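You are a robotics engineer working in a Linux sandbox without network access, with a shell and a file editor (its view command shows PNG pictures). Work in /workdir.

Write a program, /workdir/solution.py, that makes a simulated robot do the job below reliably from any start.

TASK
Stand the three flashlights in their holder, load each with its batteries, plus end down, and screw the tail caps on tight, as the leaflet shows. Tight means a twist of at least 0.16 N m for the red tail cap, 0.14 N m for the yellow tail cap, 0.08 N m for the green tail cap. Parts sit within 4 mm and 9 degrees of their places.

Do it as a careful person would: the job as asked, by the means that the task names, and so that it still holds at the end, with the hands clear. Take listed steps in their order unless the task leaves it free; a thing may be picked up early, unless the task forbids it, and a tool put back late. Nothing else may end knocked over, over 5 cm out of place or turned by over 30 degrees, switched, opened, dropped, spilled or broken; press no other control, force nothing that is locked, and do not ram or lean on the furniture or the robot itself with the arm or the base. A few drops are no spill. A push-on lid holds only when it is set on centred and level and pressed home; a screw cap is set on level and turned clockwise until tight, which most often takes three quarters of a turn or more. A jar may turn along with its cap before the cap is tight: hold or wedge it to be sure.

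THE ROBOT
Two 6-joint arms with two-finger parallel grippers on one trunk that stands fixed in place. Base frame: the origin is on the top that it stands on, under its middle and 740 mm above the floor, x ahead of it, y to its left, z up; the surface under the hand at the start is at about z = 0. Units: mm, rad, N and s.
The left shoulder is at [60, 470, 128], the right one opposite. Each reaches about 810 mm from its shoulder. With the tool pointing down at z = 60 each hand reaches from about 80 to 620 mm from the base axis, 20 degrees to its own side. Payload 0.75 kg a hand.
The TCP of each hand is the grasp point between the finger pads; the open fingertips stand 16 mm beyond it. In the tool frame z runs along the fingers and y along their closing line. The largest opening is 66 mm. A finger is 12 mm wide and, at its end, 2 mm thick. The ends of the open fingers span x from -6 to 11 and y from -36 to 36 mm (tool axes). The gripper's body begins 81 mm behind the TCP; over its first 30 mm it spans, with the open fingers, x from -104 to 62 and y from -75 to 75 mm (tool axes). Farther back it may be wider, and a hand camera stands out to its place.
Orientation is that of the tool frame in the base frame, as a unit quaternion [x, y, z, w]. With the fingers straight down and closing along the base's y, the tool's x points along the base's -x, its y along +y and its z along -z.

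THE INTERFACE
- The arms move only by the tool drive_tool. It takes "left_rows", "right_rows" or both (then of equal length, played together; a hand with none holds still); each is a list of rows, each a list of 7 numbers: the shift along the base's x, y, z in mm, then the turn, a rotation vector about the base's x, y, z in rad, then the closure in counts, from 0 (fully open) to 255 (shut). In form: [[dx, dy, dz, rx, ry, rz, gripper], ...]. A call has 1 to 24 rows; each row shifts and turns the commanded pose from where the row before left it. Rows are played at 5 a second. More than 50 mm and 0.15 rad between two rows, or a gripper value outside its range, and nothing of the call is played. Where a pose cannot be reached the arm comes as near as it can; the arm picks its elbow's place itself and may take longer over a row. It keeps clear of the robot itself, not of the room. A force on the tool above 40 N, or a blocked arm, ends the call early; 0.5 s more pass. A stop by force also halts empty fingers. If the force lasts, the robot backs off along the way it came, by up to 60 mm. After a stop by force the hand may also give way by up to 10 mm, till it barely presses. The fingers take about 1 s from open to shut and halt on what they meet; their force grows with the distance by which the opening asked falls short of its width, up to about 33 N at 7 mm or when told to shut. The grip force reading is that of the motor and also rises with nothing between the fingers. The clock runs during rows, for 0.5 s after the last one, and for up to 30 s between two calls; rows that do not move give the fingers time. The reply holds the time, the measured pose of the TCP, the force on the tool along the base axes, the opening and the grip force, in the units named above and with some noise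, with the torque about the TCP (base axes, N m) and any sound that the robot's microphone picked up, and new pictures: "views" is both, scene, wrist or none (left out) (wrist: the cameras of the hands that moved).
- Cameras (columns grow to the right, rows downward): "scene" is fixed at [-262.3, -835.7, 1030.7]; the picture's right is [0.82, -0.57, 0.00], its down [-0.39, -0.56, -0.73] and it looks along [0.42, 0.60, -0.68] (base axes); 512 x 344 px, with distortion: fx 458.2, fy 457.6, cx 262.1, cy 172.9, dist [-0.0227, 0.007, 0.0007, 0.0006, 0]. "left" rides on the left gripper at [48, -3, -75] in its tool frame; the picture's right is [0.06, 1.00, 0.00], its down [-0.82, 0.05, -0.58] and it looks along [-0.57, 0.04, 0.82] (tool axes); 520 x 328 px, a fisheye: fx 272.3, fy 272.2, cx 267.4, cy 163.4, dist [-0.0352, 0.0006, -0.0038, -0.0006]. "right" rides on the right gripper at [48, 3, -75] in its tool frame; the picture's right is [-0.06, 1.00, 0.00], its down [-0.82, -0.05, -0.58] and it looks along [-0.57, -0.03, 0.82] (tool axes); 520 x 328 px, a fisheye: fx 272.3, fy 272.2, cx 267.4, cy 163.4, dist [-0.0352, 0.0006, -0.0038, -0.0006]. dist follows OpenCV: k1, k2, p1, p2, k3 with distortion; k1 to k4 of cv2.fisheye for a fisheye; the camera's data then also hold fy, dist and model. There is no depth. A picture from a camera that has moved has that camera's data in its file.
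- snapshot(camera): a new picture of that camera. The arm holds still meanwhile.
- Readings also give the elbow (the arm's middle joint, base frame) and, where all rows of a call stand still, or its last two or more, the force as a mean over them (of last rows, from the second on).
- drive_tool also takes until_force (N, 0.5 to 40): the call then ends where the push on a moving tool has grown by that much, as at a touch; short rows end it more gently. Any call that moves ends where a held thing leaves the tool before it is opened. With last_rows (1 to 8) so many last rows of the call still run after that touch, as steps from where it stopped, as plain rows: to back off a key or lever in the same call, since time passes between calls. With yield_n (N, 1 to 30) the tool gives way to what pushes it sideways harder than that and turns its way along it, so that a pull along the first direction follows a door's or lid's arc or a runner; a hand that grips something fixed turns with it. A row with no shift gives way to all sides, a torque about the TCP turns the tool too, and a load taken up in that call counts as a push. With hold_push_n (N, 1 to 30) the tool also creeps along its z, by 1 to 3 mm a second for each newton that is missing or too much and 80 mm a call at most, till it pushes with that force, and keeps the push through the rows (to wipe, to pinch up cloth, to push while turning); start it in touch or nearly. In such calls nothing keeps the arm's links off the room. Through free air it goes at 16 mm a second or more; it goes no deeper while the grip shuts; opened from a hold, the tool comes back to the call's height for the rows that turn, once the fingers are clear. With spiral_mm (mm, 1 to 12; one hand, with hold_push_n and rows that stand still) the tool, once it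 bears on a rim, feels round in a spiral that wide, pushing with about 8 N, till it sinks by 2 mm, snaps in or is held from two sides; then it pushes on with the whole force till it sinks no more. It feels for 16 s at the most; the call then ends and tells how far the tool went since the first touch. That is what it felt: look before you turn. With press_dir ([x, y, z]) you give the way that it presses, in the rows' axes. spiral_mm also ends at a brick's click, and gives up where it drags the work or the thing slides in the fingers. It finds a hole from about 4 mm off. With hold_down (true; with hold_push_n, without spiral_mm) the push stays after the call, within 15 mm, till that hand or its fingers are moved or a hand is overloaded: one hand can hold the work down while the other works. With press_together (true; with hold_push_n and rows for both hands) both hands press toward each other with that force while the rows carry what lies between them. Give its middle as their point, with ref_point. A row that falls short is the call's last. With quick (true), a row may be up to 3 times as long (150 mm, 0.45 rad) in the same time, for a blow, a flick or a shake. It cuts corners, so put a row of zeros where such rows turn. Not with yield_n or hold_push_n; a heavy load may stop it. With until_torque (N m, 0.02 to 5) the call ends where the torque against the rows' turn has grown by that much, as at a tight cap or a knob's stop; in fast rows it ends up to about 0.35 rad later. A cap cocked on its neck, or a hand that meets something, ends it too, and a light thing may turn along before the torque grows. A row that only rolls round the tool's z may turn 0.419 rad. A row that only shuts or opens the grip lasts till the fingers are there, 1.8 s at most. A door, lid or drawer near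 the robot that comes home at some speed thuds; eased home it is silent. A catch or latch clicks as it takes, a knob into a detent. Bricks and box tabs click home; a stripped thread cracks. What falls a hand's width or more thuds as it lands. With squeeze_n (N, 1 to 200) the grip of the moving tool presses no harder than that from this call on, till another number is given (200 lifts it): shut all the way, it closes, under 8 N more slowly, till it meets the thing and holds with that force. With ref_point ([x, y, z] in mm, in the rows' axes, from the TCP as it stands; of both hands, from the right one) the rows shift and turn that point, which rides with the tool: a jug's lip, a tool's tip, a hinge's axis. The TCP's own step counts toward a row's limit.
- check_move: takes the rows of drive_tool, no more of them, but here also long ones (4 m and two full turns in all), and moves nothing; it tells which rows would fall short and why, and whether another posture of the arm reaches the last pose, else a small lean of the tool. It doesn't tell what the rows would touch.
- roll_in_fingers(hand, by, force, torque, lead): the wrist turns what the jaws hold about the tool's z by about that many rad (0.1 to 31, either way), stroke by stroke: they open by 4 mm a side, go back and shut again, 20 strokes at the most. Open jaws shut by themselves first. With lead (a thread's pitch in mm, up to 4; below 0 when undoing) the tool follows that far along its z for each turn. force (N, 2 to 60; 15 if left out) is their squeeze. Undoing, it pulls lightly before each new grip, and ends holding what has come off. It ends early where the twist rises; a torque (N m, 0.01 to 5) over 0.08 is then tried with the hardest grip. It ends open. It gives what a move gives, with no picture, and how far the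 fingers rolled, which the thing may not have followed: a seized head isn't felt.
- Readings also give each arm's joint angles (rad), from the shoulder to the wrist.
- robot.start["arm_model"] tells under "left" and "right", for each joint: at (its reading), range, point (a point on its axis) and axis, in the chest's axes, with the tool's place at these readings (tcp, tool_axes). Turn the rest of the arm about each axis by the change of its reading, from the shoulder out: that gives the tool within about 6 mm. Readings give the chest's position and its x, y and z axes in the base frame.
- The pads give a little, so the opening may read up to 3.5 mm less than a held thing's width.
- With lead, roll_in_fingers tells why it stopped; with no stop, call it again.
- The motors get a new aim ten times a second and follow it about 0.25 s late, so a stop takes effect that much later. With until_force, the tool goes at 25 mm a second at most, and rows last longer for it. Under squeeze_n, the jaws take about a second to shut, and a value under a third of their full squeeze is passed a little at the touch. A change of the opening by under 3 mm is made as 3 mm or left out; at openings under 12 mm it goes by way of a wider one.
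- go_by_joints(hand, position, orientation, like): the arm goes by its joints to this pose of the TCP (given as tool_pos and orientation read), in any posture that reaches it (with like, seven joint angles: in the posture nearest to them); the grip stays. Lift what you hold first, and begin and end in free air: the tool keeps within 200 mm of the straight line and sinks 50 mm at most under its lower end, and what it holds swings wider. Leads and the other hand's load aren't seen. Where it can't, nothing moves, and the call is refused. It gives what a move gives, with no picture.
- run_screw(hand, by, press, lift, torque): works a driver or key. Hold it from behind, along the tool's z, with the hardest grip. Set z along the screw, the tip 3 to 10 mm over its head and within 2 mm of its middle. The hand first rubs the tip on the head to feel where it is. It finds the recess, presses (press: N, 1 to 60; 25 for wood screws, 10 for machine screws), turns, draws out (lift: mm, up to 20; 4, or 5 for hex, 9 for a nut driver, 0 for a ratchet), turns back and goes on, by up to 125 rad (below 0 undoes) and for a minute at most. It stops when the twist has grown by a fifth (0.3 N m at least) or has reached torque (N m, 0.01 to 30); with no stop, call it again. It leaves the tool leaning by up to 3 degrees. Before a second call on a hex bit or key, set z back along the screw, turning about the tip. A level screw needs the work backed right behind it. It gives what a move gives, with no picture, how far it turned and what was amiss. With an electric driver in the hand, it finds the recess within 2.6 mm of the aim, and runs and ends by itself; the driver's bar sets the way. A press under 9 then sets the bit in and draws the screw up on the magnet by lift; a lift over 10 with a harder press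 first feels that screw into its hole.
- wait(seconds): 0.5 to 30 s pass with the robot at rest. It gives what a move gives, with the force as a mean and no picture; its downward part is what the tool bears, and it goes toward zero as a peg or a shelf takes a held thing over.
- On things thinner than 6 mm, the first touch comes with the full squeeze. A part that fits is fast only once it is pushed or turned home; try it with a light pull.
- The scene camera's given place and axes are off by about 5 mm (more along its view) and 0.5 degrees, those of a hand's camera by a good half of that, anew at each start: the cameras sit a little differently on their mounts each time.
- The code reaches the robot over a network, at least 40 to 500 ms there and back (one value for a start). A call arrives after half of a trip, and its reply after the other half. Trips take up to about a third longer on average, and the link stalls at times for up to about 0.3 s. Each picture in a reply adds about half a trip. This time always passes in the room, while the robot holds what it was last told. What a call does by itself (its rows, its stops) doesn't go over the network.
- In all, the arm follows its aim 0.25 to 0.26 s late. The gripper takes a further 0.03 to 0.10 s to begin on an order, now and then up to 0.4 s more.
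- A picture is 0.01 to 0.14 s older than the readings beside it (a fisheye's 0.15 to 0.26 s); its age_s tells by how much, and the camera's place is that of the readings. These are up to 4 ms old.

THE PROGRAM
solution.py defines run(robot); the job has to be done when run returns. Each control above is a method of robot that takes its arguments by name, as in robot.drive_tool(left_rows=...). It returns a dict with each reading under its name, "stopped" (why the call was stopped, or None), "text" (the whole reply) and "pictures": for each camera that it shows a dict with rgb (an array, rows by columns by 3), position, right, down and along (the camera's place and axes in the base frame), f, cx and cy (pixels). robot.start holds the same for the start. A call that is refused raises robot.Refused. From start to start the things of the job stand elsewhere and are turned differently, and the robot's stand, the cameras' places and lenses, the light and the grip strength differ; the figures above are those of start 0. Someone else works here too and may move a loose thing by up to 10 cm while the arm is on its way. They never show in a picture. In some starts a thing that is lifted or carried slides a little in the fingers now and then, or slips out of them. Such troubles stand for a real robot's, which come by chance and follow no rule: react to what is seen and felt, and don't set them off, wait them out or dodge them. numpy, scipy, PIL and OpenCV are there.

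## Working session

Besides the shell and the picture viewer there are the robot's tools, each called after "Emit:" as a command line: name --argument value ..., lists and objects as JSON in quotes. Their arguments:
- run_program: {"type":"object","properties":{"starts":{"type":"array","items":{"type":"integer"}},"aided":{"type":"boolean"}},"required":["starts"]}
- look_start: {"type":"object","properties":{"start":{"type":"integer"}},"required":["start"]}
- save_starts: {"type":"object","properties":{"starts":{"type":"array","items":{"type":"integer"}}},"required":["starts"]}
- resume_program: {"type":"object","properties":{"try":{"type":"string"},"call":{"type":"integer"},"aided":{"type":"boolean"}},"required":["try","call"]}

Start 0 reads:
time: 0.0
left_tool_pos: [333.3, 118.8, 211.7]
left_orientation: [0.001, 1.0, 0.005, -0.004]
left_contact_force: [0.4, -0.1, -0.2]
left_moment: [0.0, 0.0, 0.0]
left_opening: 66.0
left_finger_force: 0.0
left_joint angles: [0.909, 0.311, 0.0, 1.208, 0.0, 1.639, 0.908]
left_elbow: [151.1, 353.0, 396.0]
right_tool_pos: [395.7, -470.5, 207.1]
right_orientation: [-0.001, 1.0, 0.001, -0.005]
right_contact_force: [-0.3, -0.1, 0.2]
right_moment: [0.02, 0.01, -0.01]
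right_opening: 66.0
right_finger_force: 0.2
right_joint angles: [-0.002, -0.068, 0.0, 1.721, 0.002, 1.499, -0.005]
right_elbow: [99.1, -469.9, 431.0]
chest position: [-0.0, -0.1, 127.9]
chest axes: [[1.0, 0.0, 0.0], [0.0, 1.0, 0.0], [0.0, 0.0, 1.0]]
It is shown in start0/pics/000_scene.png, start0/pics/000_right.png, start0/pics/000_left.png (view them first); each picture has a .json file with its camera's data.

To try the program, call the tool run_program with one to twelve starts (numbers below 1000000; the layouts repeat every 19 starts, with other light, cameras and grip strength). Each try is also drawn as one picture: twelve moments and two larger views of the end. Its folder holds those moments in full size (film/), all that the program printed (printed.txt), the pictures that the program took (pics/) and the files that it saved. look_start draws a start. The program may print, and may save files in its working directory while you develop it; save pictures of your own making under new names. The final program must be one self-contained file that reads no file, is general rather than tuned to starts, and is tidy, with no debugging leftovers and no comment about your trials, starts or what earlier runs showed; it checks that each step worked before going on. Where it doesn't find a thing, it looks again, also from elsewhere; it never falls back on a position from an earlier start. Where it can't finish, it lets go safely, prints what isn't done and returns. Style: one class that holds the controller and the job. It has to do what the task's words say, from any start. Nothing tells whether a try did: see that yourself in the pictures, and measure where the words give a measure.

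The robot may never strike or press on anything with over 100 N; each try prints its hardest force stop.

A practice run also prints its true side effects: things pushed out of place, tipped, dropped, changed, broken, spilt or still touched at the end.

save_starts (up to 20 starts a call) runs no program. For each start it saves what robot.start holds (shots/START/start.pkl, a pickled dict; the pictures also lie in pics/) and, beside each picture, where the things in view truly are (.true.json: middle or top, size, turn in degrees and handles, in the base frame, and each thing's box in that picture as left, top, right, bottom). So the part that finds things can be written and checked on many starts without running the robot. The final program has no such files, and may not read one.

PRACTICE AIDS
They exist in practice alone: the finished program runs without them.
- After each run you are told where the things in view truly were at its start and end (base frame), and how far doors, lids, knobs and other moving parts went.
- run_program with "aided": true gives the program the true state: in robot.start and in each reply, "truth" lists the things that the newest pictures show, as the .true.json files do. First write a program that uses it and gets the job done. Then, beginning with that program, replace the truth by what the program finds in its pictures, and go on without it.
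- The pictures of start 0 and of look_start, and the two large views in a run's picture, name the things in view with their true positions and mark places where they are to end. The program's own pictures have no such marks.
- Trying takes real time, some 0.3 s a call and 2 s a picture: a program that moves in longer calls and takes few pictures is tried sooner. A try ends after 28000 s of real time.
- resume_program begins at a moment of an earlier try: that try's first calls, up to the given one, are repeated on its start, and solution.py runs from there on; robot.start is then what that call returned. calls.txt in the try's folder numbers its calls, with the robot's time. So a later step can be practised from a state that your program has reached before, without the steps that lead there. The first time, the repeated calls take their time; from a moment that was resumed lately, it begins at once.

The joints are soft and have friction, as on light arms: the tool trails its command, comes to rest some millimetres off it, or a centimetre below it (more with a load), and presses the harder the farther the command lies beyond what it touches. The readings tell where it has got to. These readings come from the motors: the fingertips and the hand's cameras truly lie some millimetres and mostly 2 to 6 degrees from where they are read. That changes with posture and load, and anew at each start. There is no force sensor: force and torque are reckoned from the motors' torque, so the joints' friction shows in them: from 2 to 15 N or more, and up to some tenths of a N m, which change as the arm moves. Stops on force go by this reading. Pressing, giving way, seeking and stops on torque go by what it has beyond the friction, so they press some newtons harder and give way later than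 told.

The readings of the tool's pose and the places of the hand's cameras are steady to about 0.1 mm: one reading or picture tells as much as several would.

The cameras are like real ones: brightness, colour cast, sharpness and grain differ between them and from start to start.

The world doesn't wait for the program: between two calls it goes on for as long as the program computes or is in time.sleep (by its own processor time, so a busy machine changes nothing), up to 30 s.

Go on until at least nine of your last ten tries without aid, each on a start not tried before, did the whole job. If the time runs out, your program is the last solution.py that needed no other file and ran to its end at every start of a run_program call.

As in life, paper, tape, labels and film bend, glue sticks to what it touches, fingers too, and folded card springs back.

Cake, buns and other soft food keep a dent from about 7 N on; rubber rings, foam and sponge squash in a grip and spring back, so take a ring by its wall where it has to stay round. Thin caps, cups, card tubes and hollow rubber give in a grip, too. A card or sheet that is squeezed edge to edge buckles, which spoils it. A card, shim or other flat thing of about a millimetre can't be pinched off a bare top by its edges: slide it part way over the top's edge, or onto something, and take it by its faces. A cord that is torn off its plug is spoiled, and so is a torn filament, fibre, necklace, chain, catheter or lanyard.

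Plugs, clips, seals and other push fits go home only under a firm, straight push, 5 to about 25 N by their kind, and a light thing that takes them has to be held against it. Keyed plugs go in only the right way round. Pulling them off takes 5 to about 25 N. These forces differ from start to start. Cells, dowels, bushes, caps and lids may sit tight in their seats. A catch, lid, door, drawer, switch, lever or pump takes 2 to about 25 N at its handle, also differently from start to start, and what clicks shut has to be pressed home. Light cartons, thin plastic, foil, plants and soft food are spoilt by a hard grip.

```bash
cd /workdir; ls -laR . | head -50; cat start0/pics/*.json; nproc; free -g; python3 -V; pip list 2>/dev/null
```

```text
.:
total 16
drwxr-xr-x  4 agent agent 4096 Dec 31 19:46 .
drwxr-xr-x 22 root  root  4096 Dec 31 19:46 ..
drwxr-xr-x  2 agent agent 4096 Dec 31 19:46 pics
drwxr-xr-x  3 agent agent 4096 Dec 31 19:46 start0

./pics:
total 8
drwxr-xr-x 2 agent agent 4096 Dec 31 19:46 .
drwxr-xr-x 4 agent agent 4096 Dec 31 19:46 ..

./start0:
total 12
drwxr-xr-x 3 agent agent 4096 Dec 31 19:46 .
drwxr-xr-x 4 agent agent 4096 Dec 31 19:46 ..
drwxr-xr-x 2 agent agent 4096 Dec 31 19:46 pics

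./start0/pics:
total 788
drwxr-xr-x 2 agent agent   4096 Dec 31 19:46 .
drwxr-xr-x 3 agent agent   4096 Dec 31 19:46 ..
-rw-r--r-- 1 agent agent    273 Jan  1  1970 000_left.json
-rw-r--r-- 1 agent agent 262337 Jan  1  1970 000_left.png
-rw-r--r-- 1 agent agent    274 Jan  1  1970 000_right.json
-rw-r--r-- 1 agent agent 216649 Jan  1  1970 000_right.png
-rw-r--r-- 1 agent agent    274 Jan  1  1970 000_scene.json
-rw-r--r-- 1 agent agent 300882 Jan  1  1970 000_scene.png
{"position": [287.2, 115.4, 288.4], "right": [-0.0605, 0.9981, 0.0125], "down": [0.8217, 0.0427, 0.5684], "along": [0.5668, 0.0447, -0.8227], "f": 272.3, "cx": 267.4, "cy": 163.4, "fy": 272.2, "dist": [-0.0352, 0.0006, -0.0038, -0.0006], "model": "fisheye", "age_s": 0.154}{"position": [348.8, -466.9, 281.6], "right": [0.0569, 0.9984, 0.0012], "down": [0.8227, -0.0476, 0.5665], "along": [0.5657, -0.0313, -0.824], "f": 272.3, "cx": 267.4, "cy": 163.4, "fy": 272.2, "dist": [-0.0352, 0.0006, -0.0038, -0.0006], "model": "fisheye", "age_s": 0.205}{"position": [-262.3, -835.7, 1030.7], "right": [0.821, -0.5709, 0.0], "down": [-0.3886, -0.5589, -0.7325], "along": [0.4182, 0.6014, -0.6807], "f": 458.2, "cx": 262.1, "cy": 172.9, "fy": 457.6, "dist": [-0.0227, 0.007, 0.0007, 0.0006, 0], "model": "radial", "age_s": 0.073}2
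               total        used        free      shared  buff/cache   available
Mem:               3           0           3           0           0           3
Swap:              0           0           0
Python 3.13.15
```

View /workdir/start0/pics/000_scene.png

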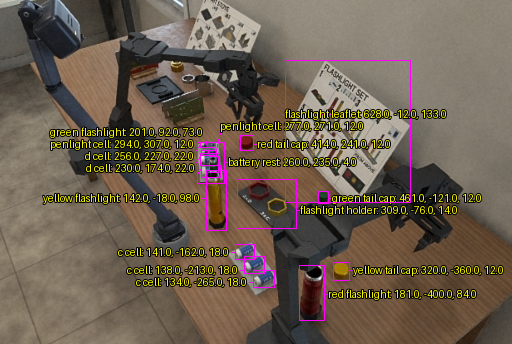

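View /workdir/start0/pics/000_right.png

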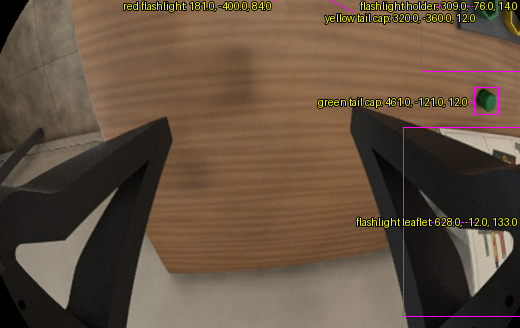

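View /workdir/start0/pics/000_left.png

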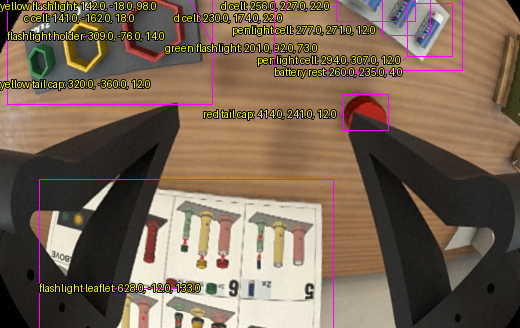

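Emit:
save_starts --starts '[0,1,2,3,4,5,6,7,8,9,10,11,12,13,14,15,16,17,18,19]'

```text
shots/0: start.pkl, pics/000_scene.true.json, pics/000_right.true.json, pics/000_left.true.json
shots/1: start.pkl, pics/000_scene.true.json, pics/000_right.true.json, pics/000_left.true.json
shots/2: start.pkl, pics/000_scene.true.json, pics/000_right.true.json, pics/000_left.true.json
shots/3: start.pkl, pics/000_scene.true.json, pics/000_right.true.json, pics/000_left.true.json
shots/4: start.pkl, pics/000_scene.true.json, pics/000_right.true.json, pics/000_left.true.json
shots/5: start.pkl, pics/000_scene.true.json, pics/000_right.true.json, pics/000_left.true.json
shots/6: start.pkl, pics/000_scene.true.json, pics/000_right.true.json, pics/000_left.true.json
shots/7: start.pkl, pics/000_scene.true.json, pics/000_right.true.json, pics/000_left.true.json
shots/8: start.pkl, pics/000_scene.true.json, pics/000_right.true.json, pics/000_left.true.json
shots/9: start.pkl, pics/000_scene.true.json, pics/000_right.true.json, pics/000_left.true.json
shots/10: start.pkl, pics/000_scene.true.json, pics/000_right.true.json, pics/000_left.true.json
shots/11: start.pkl, pics/000_scene.true.json, pics/000_right.true.json, pics/000_left.true.json
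shots/12: start.pkl, pics/000_scene.true.json, pics/000_right.true.json, pics/000_left.true.json
shots/13: start.pkl, pics/000_scene.true.json, pics/000_right.true.json, pics/000_left.true.json
shots/14: start.pkl, pics/000_scene.true.json, pics/000_right.true.json, pics/000_left.true.json
shots/15: start.pkl, pics/000_scene.true.json, pics/000_right.true.json, pics/000_left.true.json
shots/16: start.pkl, pics/000_scene.true.json, pics/000_right.true.json, pics/000_left.true.json
shots/17: start.pkl, pics/000_scene.true.json, pics/000_right.true.json, pics/000_left.true.json
shots/18: start.pkl, pics/000_scene.true.json, pics/000_right.true.json, pics/000_left.true.json
shots/19: start.pkl, pics/000_scene.true.json, pics/000_right.true.json, pics/000_left.true.json
```

Emit:
look_start --start 1

```text
time: 0.0
left_tool_pos: [286.9, 208.4, 287.4]
left_orientation: [0.0, 1.0, 0.004, -0.004]
left_contact_force: [0.0, -0.1, 0.5]
left_moment: [0.0, 0.01, -0.01]
left_opening: 65.9
left_finger_force: 0.2
left_joint angles: [0.857, -0.017, 0.0, 1.393, 0.0, 1.777, 0.855]
left_elbow: [95.0, 429.1, 429.1]
right_tool_pos: [283.7, -58.6, 264.9]
right_orientation: [-0.001, 1.0, -0.005, -0.004]
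right_contact_force: [0.5, 0.0, 0.7]
right_moment: [0.0, 0.0, 0.01]
right_opening: 65.9
right_finger_force: 0.1
right_joint angles: [1.072, 0.457, 0.0, 0.794, 0.002, 1.902, 1.07]
right_elbow: [149.0, -307.0, 371.0]
chest position: [-0.0, 0.0, 128.1]
chest axes: [[1.0, 0.0004, 0.0], [-0.0004, 1.0, 0.0], [0.0, 0.0, 1.0]]
pictures: runs/002_start1/pics/000_scene.png, runs/002_start1/pics/000_right.png, runs/002_start1/pics/000_left.png
```

```bash
cd /workdir; ls -R shots/0; cat shots/0/pics/000_scene.true.json; python3 -c "
import pickle
d=pickle.load(open('shots/0/start.pkl','rb'))
for k,v in d.items():
    if k!='pictures': print(k, repr(v))
for k,v in d['pictures'].items():
    print(k,{a:(b if a!='rgb' else b.shape) for a,b in v.items()})
"; python3 -c "
import cv2, scipy, numpy, PIL; print(cv2.__version__, scipy.__version__, numpy.__version__, PIL.__version__)
import pkgutil; print([m.name for m in pkgutil.iter_modules() if 'site' in str(m.module_finder) or 'dist-' in str(m.module_finder)])"; which gcc g++ cc
```

```text
shots/0:
pics
start.pkl

shots/0/pics:
000_left.json
000_left.png
000_left.true.json
000_right.json
000_right.png
000_right.true.json
000_scene.json
000_scene.png
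000_scene.true.json
{"time_s": 0.0, "things": [{"name": "flashlight holder", "centre": [309.0, -76.0, 14.0], "size": [260.0, 100.0, 28.0], "yaw": -87.0, "tilt": 0, "foot_top_z": [0.0, 28.0], "box": [237, 179, 296, 228]}, {"name": "red flashlight", "centre": [181.0, -400.0, 84.0], "size": [52.0, 60.0, 168.0], "yaw": -123.0, "tilt": 0, "foot_top_z": [0.0, 168.0], "box": [299, 265, 324, 320]}, {"name": "d cell", "centre": [256.0, 227.0, 22.0], "size": [33.0, 33.0, 61.0], "yaw": -116.0, "tilt": 90, "foot_top_z": [4.0, 39.0], "box": [200, 153, 219, 165]}, {"name": "d cell", "centre": [230.0, 174.0, 22.0], "size": [33.0, 33.0, 61.0], "yaw": -116.0, "tilt": 90, "foot_top_z": [4.0, 39.0], "box": [201, 165, 220, 177]}, {"name": "yellow flashlight", "centre": [142.0, -18.0, 98.0], "size": [44.0, 51.0, 196.0], "yaw": 9.0, "tilt": 0, "foot_top_z": [0.0, 196.0], "box": [206, 170, 226, 230]}, {"name": "c cell", "centre": [141.0, -162.0, 18.0], "size": [26.0, 26.0, 50.0], "yaw": -94.0, "tilt": 90, "foot_top_z": [4.0, 31.0], "box": [235, 244, 254, 259]}, {"name": "c cell", "centre": [138.0, -213.0, 18.0], "size": [26.0, 26.0, 50.0], "yaw": -94.0, "tilt": 90, "foot_top_z": [4.0, 31.0], "box": [244, 256, 264, 273]}, {"name": "c cell", "centre": [134.0, -265.0, 18.0], "size": [26.0, 26.0, 50.0], "yaw": -94.0, "tilt": 90, "foot_top_z": [4.0, 31.0], "box": [253, 270, 274, 287]}, {"name": "green flashlight", "centre": [201.0, 92.0, 73.0], "size": [30.0, 35.0, 147.0], "yaw": 47.0, "tilt": 0, "foot_top_z": [0.0, 147.0], "box": [209, 156, 218, 172]}, {"name": "penlight cell", "centre": [294.0, 307.0, 12.0], "size": [14.0, 14.0, 50.0], "yaw": -116.0, "tilt": 90, "foot_top_z": [4.0, 20.0], "box": [200, 142, 215, 147]}, {"name": "penlight cell", "centre": [277.0, 271.0, 12.0], "size": [14.0, 14.0,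 50.0], "yaw": -116.0, "tilt": 90, "foot_top_z": [4.0, 20.0], "box": [201, 150, 216, 155]}, {"name": "red tail cap", "centre": [414.0, 241.0, 12.0], "size": [49.0, 49.0, 24.0], "yaw": 117.0, "tilt": 0, "foot_top_z": [0.0, 24.0], "box": [240, 135, 253, 150]}, {"name": "yellow tail cap", "centre": [320.0, -360.0, 12.0], "size": [41.0, 41.0, 24.0], "yaw": -141.0, "tilt": 0, "foot_top_z": [0.0, 24.0], "box": [333, 262, 349, 280]}, {"name": "green tail cap", "centre": [461.0, -121.0, 12.0], "size": [30.0, 30.0, 24.0], "yaw": -170.0, "tilt": 0, "foot_top_z": [0.0, 24.0], "box": [318, 191, 328, 203]}, {"name": "battery rest", "centre": [260.0, 235.0, 4.0], "size": [198.0, 76.0, 8.0], "yaw": -116.0, "tilt": 0, "foot_top_z": [0.0, 8.0], "box": [197, 142, 224, 183]}, {"name": "flashlight leaflet", "centre": [628.0, -12.0, 133.0], "size": [420.0, 193.0, 265.0], "yaw": -97.0, "tilt": 0, "foot_top_z": [0.0, 265.0], "box": [285, 60, 410, 202]}]}stopped None
text 'time: 0.0\nleft_tool_pos: [333.3, 118.8, 211.7]\nleft_orientation: [0.001, 1.0, 0.005, -0.004]\nleft_contact_force: [0.4, -0.1, -0.2]\nleft_moment: [0.0, 0.0, 0.0]\nleft_opening: 66.0\nleft_finger_force: 0.0\nleft_joint angles: [0.909, 0.311, 0.0, 1.208, 0.0, 1.639, 0.908]\nleft_elbow: [151.1, 353.0, 396.0]\nright_tool_pos: [395.7, -470.5, 207.1]\nright_orientation: [-0.001, 1.0, 0.001, -0.005]\nright_contact_force: [-0.3, -0.1, 0.2]\nright_moment: [0.02, 0.01, -0.01]\nright_opening: 66.0\nright_finger_force: 0.2\nright_joint angles: [-0.002, -0.068, 0.0, 1.721, 0.002, 1.499, -0.005]\nright_elbow: [99.1, -469.9, 431.0]\nchest position: [-0.0, -0.1, 127.9]\nchest axes: [[1.0, 0.0, 0.0], [0.0, 1.0, 0.0], [0.0, 0.0, 1.0]]'
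time 0.0
left_tool_pos [333.3, 118.8, 211.7]
left_orientation [0.001, 1.0, 0.005, -0.004]
left_contact_force [0.4, -0.1, -0.2]
left_moment [0.0, 0.0, 0.0]
left_opening 66.0
left_finger_force 0.0
left_joint angles [0.909, 0.311, 0.0, 1.208, 0.0, 1.639, 0.908]
left_elbow [151.1, 353.0, 396.0]
right_tool_pos [395.7, -470.5, 207.1]
right_orientation [-0.001, 1.0, 0.001, -0.005]
right_contact_force [-0.3, -0.1, 0.2]
right_moment [0.02, 0.01, -0.01]
right_opening 66.0
right_finger_force 0.2
right_joint angles [-0.002, -0.068, 0.0, 1.721, 0.002, 1.499, -0.005]
right_elbow [99.1, -469.9, 431.0]
chest position [-0.0, -0.1, 127.9]
chest axes [[1.0, 0.0, 0.0], [0.0, 1.0, 0.0], [0.0, 0.0, 1.0]]
arm_model {'left': {'at': [0.90914, 0.31032, 0.0, 1.20724, 0.00017, 1.63869, 0.9074], 'range': [[-3.05433, 3.05433], [-1.81514, 1.22173], [0.0, 0.0], [0.03491, 3.10669], [-3.05433, 3.05433], [-1.8326, 2.19911], [-3.05433, 3.05433]], 'point': [[60.0, 470.0, -48.0], [60.0, 470.0, 0.0], [60.0, 470.0, 0.0], [151.1, 353.0, 267.5], [273.8, 195.4, 278.2], [335.2, 116.6, 283.5], [334.2, 117.8, 178.8]], 'axis': [[0.0, 0.0, -1.0], [0.789, 0.6144, 0.0], [0.0, 0.0, 0.0], [0.789, 0.6144, 0.0], [-0.6135, 0.7879, -0.0533], [0.789, 0.6144, -0.0003], [0.0091, -0.0113, 0.9999]], 'slides': [False, False, False, False, False, False, False], 'tcp': [333.4, 118.9, 83.8], 'tool_axes': [[-1.0, 0.001, 0.0084], [0.0011, 0.9999, 0.0113], [-0.0083, 0.0113, -0.9999]]}, 'right': {'at': [-0.00244, -0.06877, 0.0, 1.72159, 0.0014, 1.49959, -0.00454], 'range': [[-3.05433, 3.05433], [-1.81514, 1.22173], [0.0, 0.0], [0.03491, 3.10669], [-3.05433, 3.05433], [-1.8326, 2.19911], [-3.05433, 3.05433]], 'point': [[60.0, -470.0, -48.0], [60.0, -470.0, 0.0], [60.0, -470.0, 0.0], [98.8, -470.1, 303.4], [298.1, -470.6, 287.0], [397.8, -470.8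, 278.8], [396.7, -470.7, 174.1]], 'axis': [[0.0, 0.0, 1.0], [0.0024, 1.0, 0.0], [0.0, 0.0, 0.0], [0.0024, 1.0, 0.0], [0.9966, -0.0024, -0.0819], [0.0025, 1.0, 0.0015], [-0.0108, 0.0015, -0.9999]], 'slides': [False, False, False, False, False, False, False], 'tcp': [395.7, -470.5, 79.1], 'tool_axes': [[-0.9999, -0.0012, 0.01], [-0.0012, 1.0, 0.0015], [-0.01, 0.0015, -0.9999]]}}
scene {'position': array([-262.3, -835.7, 1030.7]), 'right': array([ 0.821 , -0.5709,  0.    ]), 'down': array([-0.3886, -0.5589, -0.7325]), 'along': array([ 0.4182,  0.6014, -0.6807]), 'f': 458.2, 'cx': 262.1, 'cy': 172.9, 'fy': 457.6, 'dist': array([-0.0227,  0.007 ,  0.0007,  0.0006,  0.    ]), 'model': 'radial', 'age_s': 0.073, 'rgb': (344, 512, 3)}
right {'position': array([ 348.8, -466.9,  281.6]), 'right': array([0.0569, 0.9984, 0.0012]), 'down': array([ 0.8227, -0.0476,  0.5665]), 'along': array([ 0.5657, -0.0313, -0.824 ]), 'f': 272.3, 'cx': 267.4, 'cy': 163.4, 'fy': 272.2, 'dist': array([-0.0352,  0.0006, -0.0038, -0.0006]), 'model': 'fisheye', 'age_s': 0.205, 'rgb': (328, 520, 3)}
left {'position': array([287.2, 115.4, 288.4]), 'right': array([-0.0605,  0.9981,  0.0125]), 'down': array([0.8217, 0.0427, 0.5684]), 'along': array([ 0.5668,  0.0447, -0.8227]), 'f': 272.3, 'cx': 267.4, 'cy': 163.4, 'fy': 272.2, 'dist': array([-0.0352,  0.0006, -0.0038, -0.0006]), 'model': 'fisheye', 'age_s': 0.154, 'rgb': (328, 520, 3)}
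4.12.0 1.16.1 2.3.5 12.3.0
['OpenGL', 'PIL', 'absl', 'etils', 'fsspec', 'glfw', 'importlib_resources', 'mujoco', 'numpy', 'scipy', 'typing_extensions', 'zipp']which: no gcc in (/usr/local/sbin:/usr/local/bin:/usr/sbin:/usr/bin:/sbin:/bin)
which: no g++ in (/usr/local/sbin:/usr/local/bin:/usr/sbin:/usr/bin:/sbin:/bin)
which: no cc in (/usr/local/sbin:/usr/local/bin:/usr/sbin:/usr/bin:/sbin:/bin)
```

View /workdir/runs/002_start1/pics/000_scene.png

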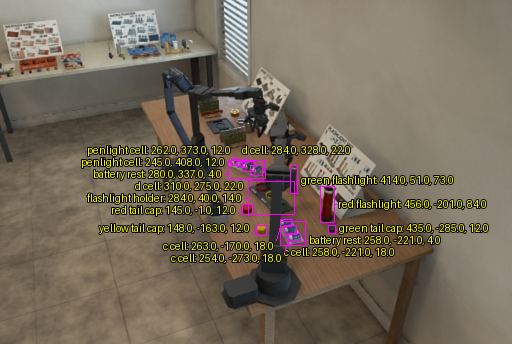

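```bash
cd /workdir; mkdir -p dev v; cat > dev/sheet.py <<'E'
import pickle, numpy as np, cv2, json, glob
for part in range(4):
    ims=[]
    for s in range(part*5,part*5+5):
        d=pickle.load(open(f'shots/{s}/start.pkl','rb'))
        row=[]
        for c in ['scene','left','right']:
            im=d['pictures'][c]['rgb']
            pad=np.zeros((344,520,3),np.uint8); h,w=im.shape[:2]; pad[:min(h,344),:min(w,520)]=im[:344,:520]
            cv2.putText(pad,str(s),(5,20),0,0.7,(255,255,0),2)
            row.append(pad)
        ims.append(np.hstack(row))
    cv2.imwrite(f'v/sheet{part}.png',np.vstack(ims)[...,::-1])
for s in range(20):
    d=pickle.load(open(f'shots/{s}/start.pkl','rb'))
    p=d['pictures']['scene']
    print(s,p['position'],p['along'],p['f'],p['rgb'].shape,d['pictures']['left']['f'],d['pictures']['left']['rgb'].shape,d['left_tool_pos'],d['right_tool_pos'],d['arm_model']['left']['point'][1])
E
python3 dev/sheet.py
```

```text
0 [-262.3 -835.7 1030.7] [ 0.4182  0.6014 -0.6807] 458.2 (344, 512, 3) 272.3 (328, 520, 3) [333.3, 118.8, 211.7] [395.7, -470.5, 207.1] [60.0, 470.0, 0.0]
1 [ -485.4 -1585.6  1338.4] [ 0.3391  0.7599 -0.5546] 458.2 (344, 512, 3) 272.3 (328, 520, 3) [286.9, 208.4, 287.4] [283.7, -58.6, 264.9] [60.0, 470.0, 0.0]
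2 [-174.8 -624.1 1152.2] [ 0.3132  0.4784 -0.8204] 458.2 (344, 512, 3) 272.3 (328, 520, 3) [373.0, 190.3, 212.7] [342.1, -92.7, 234.4] [60.0, 470.0, 0.0]
3 [-602.9 1415.9 1592.7] [ 0.3906 -0.6305 -0.6707] 458.2 (344, 512, 3) 272.3 (328, 520, 3) [349.7, 56.4, 212.1] [292.2, -200.3, 272.7] [60.0, 470.0, 0.0]
4 [-617.5 -614.9  868.3] [ 0.6259  0.5462 -0.5567] 458.2 (344, 512, 3) 272.3 (328, 520, 3) [348.0, 233.0, 258.0] [347.4, -67.5, 211.2] [60.0, 470.0, 0.0]
5 [-36.6  61.6 990.2] [ 0.3483 -0.0959 -0.9325] 411.0 (344, 512, 3) 272.3 (328, 520, 3) [323.7, 143.7, 212.7] [332.5, -122.4, 238.3] [60.0, 470.0, 0.0]
6 [ -52.8 -250.3 1014.3] [ 0.207   0.2107 -0.9554] 360.5 (344, 512, 3) 272.3 (328, 520, 3) [289.6, 18.9, 211.3] [334.1, -294.2, 282.7] [60.0, 470.0, 0.0]
7 [-187.5 -713.2 1080.7] [ 0.3332  0.5786 -0.7445] 458.2 (344, 512, 3) 272.3 (328, 520, 3) [374.4, 186.7, 213.8] [277.9, -82.3, 252.7] [60.0, 470.0, 0.0]
8 [-64.2 571.5 924.7] [ 0.2613 -0.6122 -0.7463] 458.2 (344, 512, 3) 272.3 (328, 520, 3) [395.9, 470.4, 204.7] [265.9, -323.6, 341.4] [60.0, 470.0, 0.0]
9 [ -634.1 -1024.2  1057.3] [ 0.5247  0.6408 -0.5604] 458.2 (344, 512, 3) 272.3 (328, 520, 3) [332.7, 122.1, 213.1] [311.7, -168.6, 251.4] [60.0, 470.0, 0.0]
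10 [-286.9  335.7  756.3] [ 0.5455 -0.4684 -0.695 ] 458.2 (344, 512, 3) 272.3 (328, 520, 3) [346.3, 74.2, 213.0] [339.4, -244.6, 215.2] [60.0, 470.0, 0.0]
11 [-409.3 -899.2 1428.4] [ 0.3705  0.5355 -0.7589] 458.2 (344, 512, 3) 272.3 (328, 520, 3) [301.0, 186.7, 264.6] [343.6, -85.5, 212.2] [60.0, 470.0, 0.0]
12 [-346.2  568.8  637.4] [ 0.5538 -0.6239 -0.5514] 458.2 (344, 512, 3) 272.3 (328, 520, 3) [318.1, 155.0, 233.5] [334.3, -116.5, 212.3] [60.0, 470.0, 0.0]
13 [-199.6  785.3 1166.4] [ 0.3355 -0.5755 -0.7458] 458.2 (344, 512, 3) 272.3 (328, 520, 3) [395.5, 470.3, 204.5] [305.9, -339.5, 308.8] [60.0, 470.0, 0.0]
14 [ -422.6 -1010.7  1367.1] [ 0.3993  0.5513 -0.7325] 458.2 (344, 512, 3) 272.3 (328, 520, 3) [332.5, 122.8, 212.3] [324.4, -143.8, 212.6] [60.0, 470.0, 0.0]
15 [ -3.3 528.5 980. ] [ 0.1901 -0.6318 -0.7515] 447.0 (344, 512, 3) 272.3 (328, 520, 3) [395.7, 469.7, 204.3] [283.2, -307.6, 344.1] [60.0, 470.0, 0.0]
16 [-261.6  568.1  636.4] [ 0.5167 -0.6225 -0.5879] 423.7 (344, 512, 3) 272.3 (328, 520, 3) [366.4, 201.6, 215.0] [368.7, -197.9, 214.5] [60.0, 470.0, 0.0]
17 [-425.7  531.3  367.8] [ 0.7658 -0.5904 -0.255 ] 458.2 (344, 512, 3) 272.3 (328, 520, 3) [325.5, 139.5, 213.8] [326.0, -139.7, 261.5] [60.0, 470.0, 0.0]
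18 [-139.7  572.8  909.3] [ 0.4301 -0.4833 -0.7626] 450.2 (344, 512, 3) 272.3 (328, 520, 3) [334.6, 116.3, 212.8] [334.9, -116.6, 256.2] [60.0, 470.0, 0.0]
19 [ -802.  -1008.7  1057.8] [ 0.6243  0.555  -0.5497] 458.2 (344, 512, 3) 272.3 (328, 520, 3) [349.1, 60.5, 210.5] [395.5, -470.3, 205.9] [60.0, 470.0, 0.0]
```

View /workdir/v/sheet0.png

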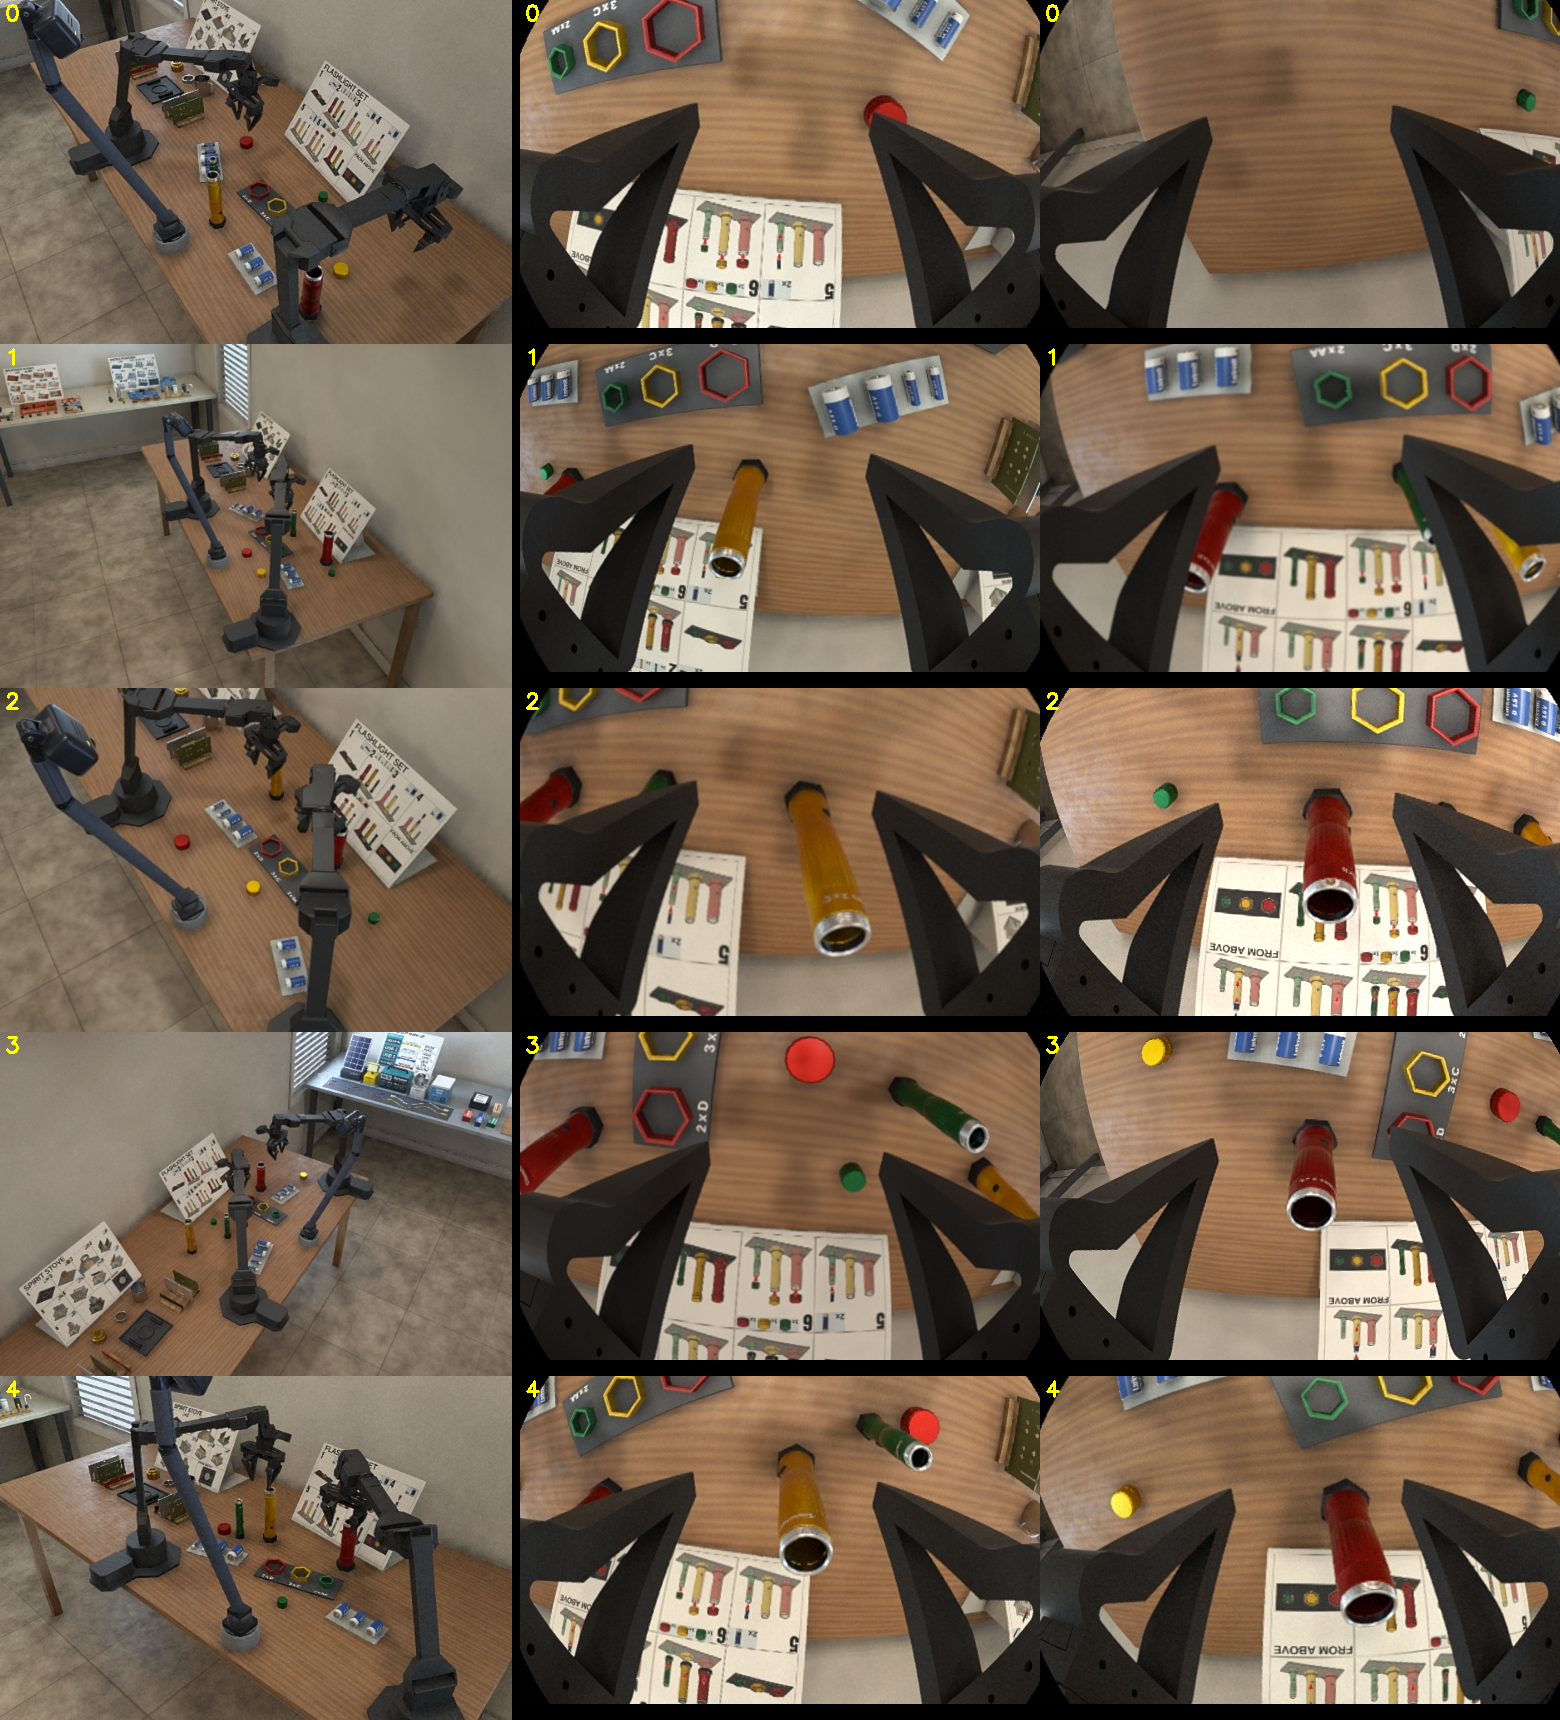

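```bash
cd /workdir; cat > dev/lay.py <<'E'
import pickle, numpy as np, cv2, json, glob
def truth(s):
    T={}
    L=[]
    for c in ['scene','left','right']:
        for t in json.load(open(f'shots/{s}/pics/000_{c}.true.json'))['things']:
            k=(t['name'],tuple(t['centre']))
            if k not in T: T[k]=t
    return list(T.values())
if __name__=='__main__':
  tiles=[]
  for s in range(20):
    im=np.full((300,480,3),255,np.uint8)
    P=lambda x,y:(int(240-y*0.4),int(280-x*0.4))
    for t in truth(s):
        n=t['name']; c=t['centre']; sz=t['size']; a=np.radians(t['yaw'])
        col=(0,0,255) if 'red' in n else (0,180,220) if 'yellow' in n else (0,160,0) if 'green' in n else (255,0,0) if 'cell' in n else (90,90,90)
        R=np.array([[np.cos(a),-np.sin(a)],[np.sin(a),np.cos(a)]])
        if 'cell' in n: sz=[sz[0],sz[2]]
        pts=np.array([P(*(np.array(c[:2])+R@np.array([i*sz[0]/2,j*sz[1]/2]))) for i,j in[(-1,-1),(1,-1),(1,1),(-1,1)]])
        if 'cap' in n: cv2.circle(im,P(*c[:2]),int(sz[0]*0.2),col,1)
        elif n.endswith('flashlight'): cv2.circle(im,P(*c[:2]),int(sz[0]*0.2),col,-1)
        else: cv2.polylines(im,[pts],True,col,1)
        if 'holder' in n: cv2.line(im,P(*c[:2]),P(*(np.array(c[:2])+R@[130,0])),(0,160,0),2)
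    for y in(470,-470): cv2.circle(im,P(60,y),20,(0,0,0),2)
    cv2.circle(im,P(0,0),10,(0,0,0),2)
    cv2.putText(im,str(s),(5,20),0,0.7,(0,0,0),2); cv2.rectangle(im,(0,0),(479,299),(0,0,0),1)
    tiles.append(im)
    print(s,'; '.join(f"{t['name'].replace('flashlight','F')} {int(t['centre'][0])},{int(t['centre'][1])},{int(t['yaw'])}" for t in sorted(truth(s),key=lambda t:t['name']) if 'cell' not in t['name']))
  cv2.imwrite('v/lay.png',np.vstack([np.hstack(tiles[i*4:i*4+4]) for i in range(5)]))
E
python3 dev/lay.py
```

```text
0 battery rest 260,235,-116; F holder 309,-76,-87; F leaflet 628,-12,-97; green F 201,92,47; green tail cap 461,-121,-170; red F 181,-400,-123; red tail cap 414,241,117; yellow F 142,-18,9; yellow tail cap 320,-360,-141
1 battery rest 258,-221,-95; battery rest 280,337,-64; F holder 284,40,-83; green F 414,51,-150; green tail cap 435,-285,-81; red F 456,-201,-179; red tail cap 145,-1,-11; yellow F 423,164,126; yellow tail cap 148,-163,155
2 battery rest 268,221,-88; F holder 310,-28,-89; F leaflet 629,-41,-93; green F 446,73,-131; green tail cap 418,-298,36; red F 446,-83,-178; red tail cap 99,232,48; yellow F 459,238,-127; yellow tail cap 192,-31,40
3 battery rest 258,-235,-102; F holder 302,-64,173; F leaflet 644,8,-91; green F 343,184,-171; green tail cap 456,143,-58; red F 397,-209,-126; red tail cap 324,77,161; yellow F 433,348,-22; yellow tail cap 247,-420,34
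4 battery rest 244,-201,-91; battery rest 230,327,-75; F holder 296,37,-76; green F 353,338,74; green tail cap 171,-1,155; red F 448,-35,139; red tail cap 343,405,-89; yellow F 409,249,-32; yellow tail cap 398,-319,8
5 battery rest 308,250,-103; battery rest 247,-290,-100; F holder 300,-25,-90; green F 407,96,-103; green tail cap 402,-264,36; red F 440,-157,61; red tail cap 443,-13,12; yellow F 204,29,180; yellow tail cap 190,-73,57
6 battery rest 195,163,-93; battery rest 227,-346,-85; F holder 248,-113,-93; green F 537,71,8; green tail cap 399,-33,37; red F 358,-367,-144; red tail cap 470,115,-28; yellow F 365,-112,47; yellow tail cap 114,-220,-58
7 battery rest 258,248,-88; F holder 233,-14,99; F leaflet 624,-31,-101; green F 154,273,-50; green tail cap 375,-126,-11; red F 364,-57,-178; red tail cap 387,33,-163; yellow F 339,393,-106; yellow tail cap 79,-134,-28
8 door plate 315,485,0; F holder 280,-137,-153; green F 486,112,105; green tail cap 439,-319,-50; red F 335,-560,136; red tail cap 403,152,80; side plate 315,435,0; yellow F 278,156,-32; yellow tail cap 505,-292,96
9 battery rest 246,226,-82; battery rest 227,-241,-106; F holder 202,-11,164; green F 337,270,157; green tail cap 328,-154,-94; red F 406,17,-146; red tail cap 372,176,-89; yellow F 450,301,56; yellow tail cap 431,-239,-141
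10 battery rest 264,151,-78; battery rest 228,-314,-110; F holder 222,-60,-2; green F 448,213,-22; green tail cap 329,-276,26; red F 459,-444,122; red tail cap 380,218,-11; yellow F 151,97,-178; yellow tail cap 259,-160,83
11 battery rest 295,-228,-97; battery rest 258,329,-88; F holder 308,22,-101; green F 149,146,-103; green tail cap 197,-376,-135; red F 457,-120,-1; red tail cap 425,177,-90; yellow F 425,250,87; yellow tail cap 167,-100,49
12 battery rest 275,285,-87; battery rest 142,-249,-126; F holder 302,-15,-87; F leaflet 636,-9,-89; green F 442,297,41; green tail cap 468,-95,154; red F 191,-68,61; red tail cap 415,228,-168; yellow F 413,29,-86; yellow tail cap 427,-341,27
13 door plate 265,535,0; F holder 130,-137,-166; green F 360,293,58; green tail cap 308,-71,-99; red F 384,-273,174; red tail cap 301,73,152; side plate 265,485,0; yellow F 129,3,20; yellow tail cap 76,-318,18
14 battery rest 308,254,-94; battery rest 141,-240,-113; F holder 335,-31,-94; green F 218,74,-81; green tail cap 453,-370,-171; red F 463,-207,173; red tail cap 448,-95,-85; yellow F 144,-68,118; yellow tail cap 343,-257,40
15 door plate 315,385,0; F holder 151,-232,-130; green F 384,166,-145; green tail cap 215,-593,57; red F 463,-331,-169; red tail cap 430,-242,-139; steel cup 460,462,-70; yellow F 450,52,-56; yellow tail cap 370,-396,-168
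16 battery rest 276,-294,-82; F holder 188,-21,-66; F leaflet 603,-111,-82; green F 399,296,75; green tail cap 347,-1,-156; red F 154,-220,64; red tail cap 367,-98,-147; yellow F 464,184,64; yellow tail cap 428,-207,130
17 battery rest 262,252,-90; battery rest 245,-155,-83; F holder 201,10,4; green F 23,164,-67; green tail cap 379,-193,-166; red F 467,-350,1; red tail cap 346,-123,-63; yellow F 357,177,-59; yellow tail cap 206,-396,85
18 battery rest 271,-218,-59; battery rest 139,169,-103; F holder 300,25,-90; green F 420,310,136; green tail cap 142,-97,64; red F 169,7,-12; red tail cap 414,27,-26; yellow F 433,461,173; yellow tail cap 451,-139,159
19 battery rest 260,235,-116; F holder 309,-76,-87; F leaflet 628,-12,-97; green F 201,92,47; green tail cap 461,-121,-170; red F 181,-400,-123; red tail cap 414,241,117; yellow F 142,-18,9; yellow tail cap 320,-360,-141
```

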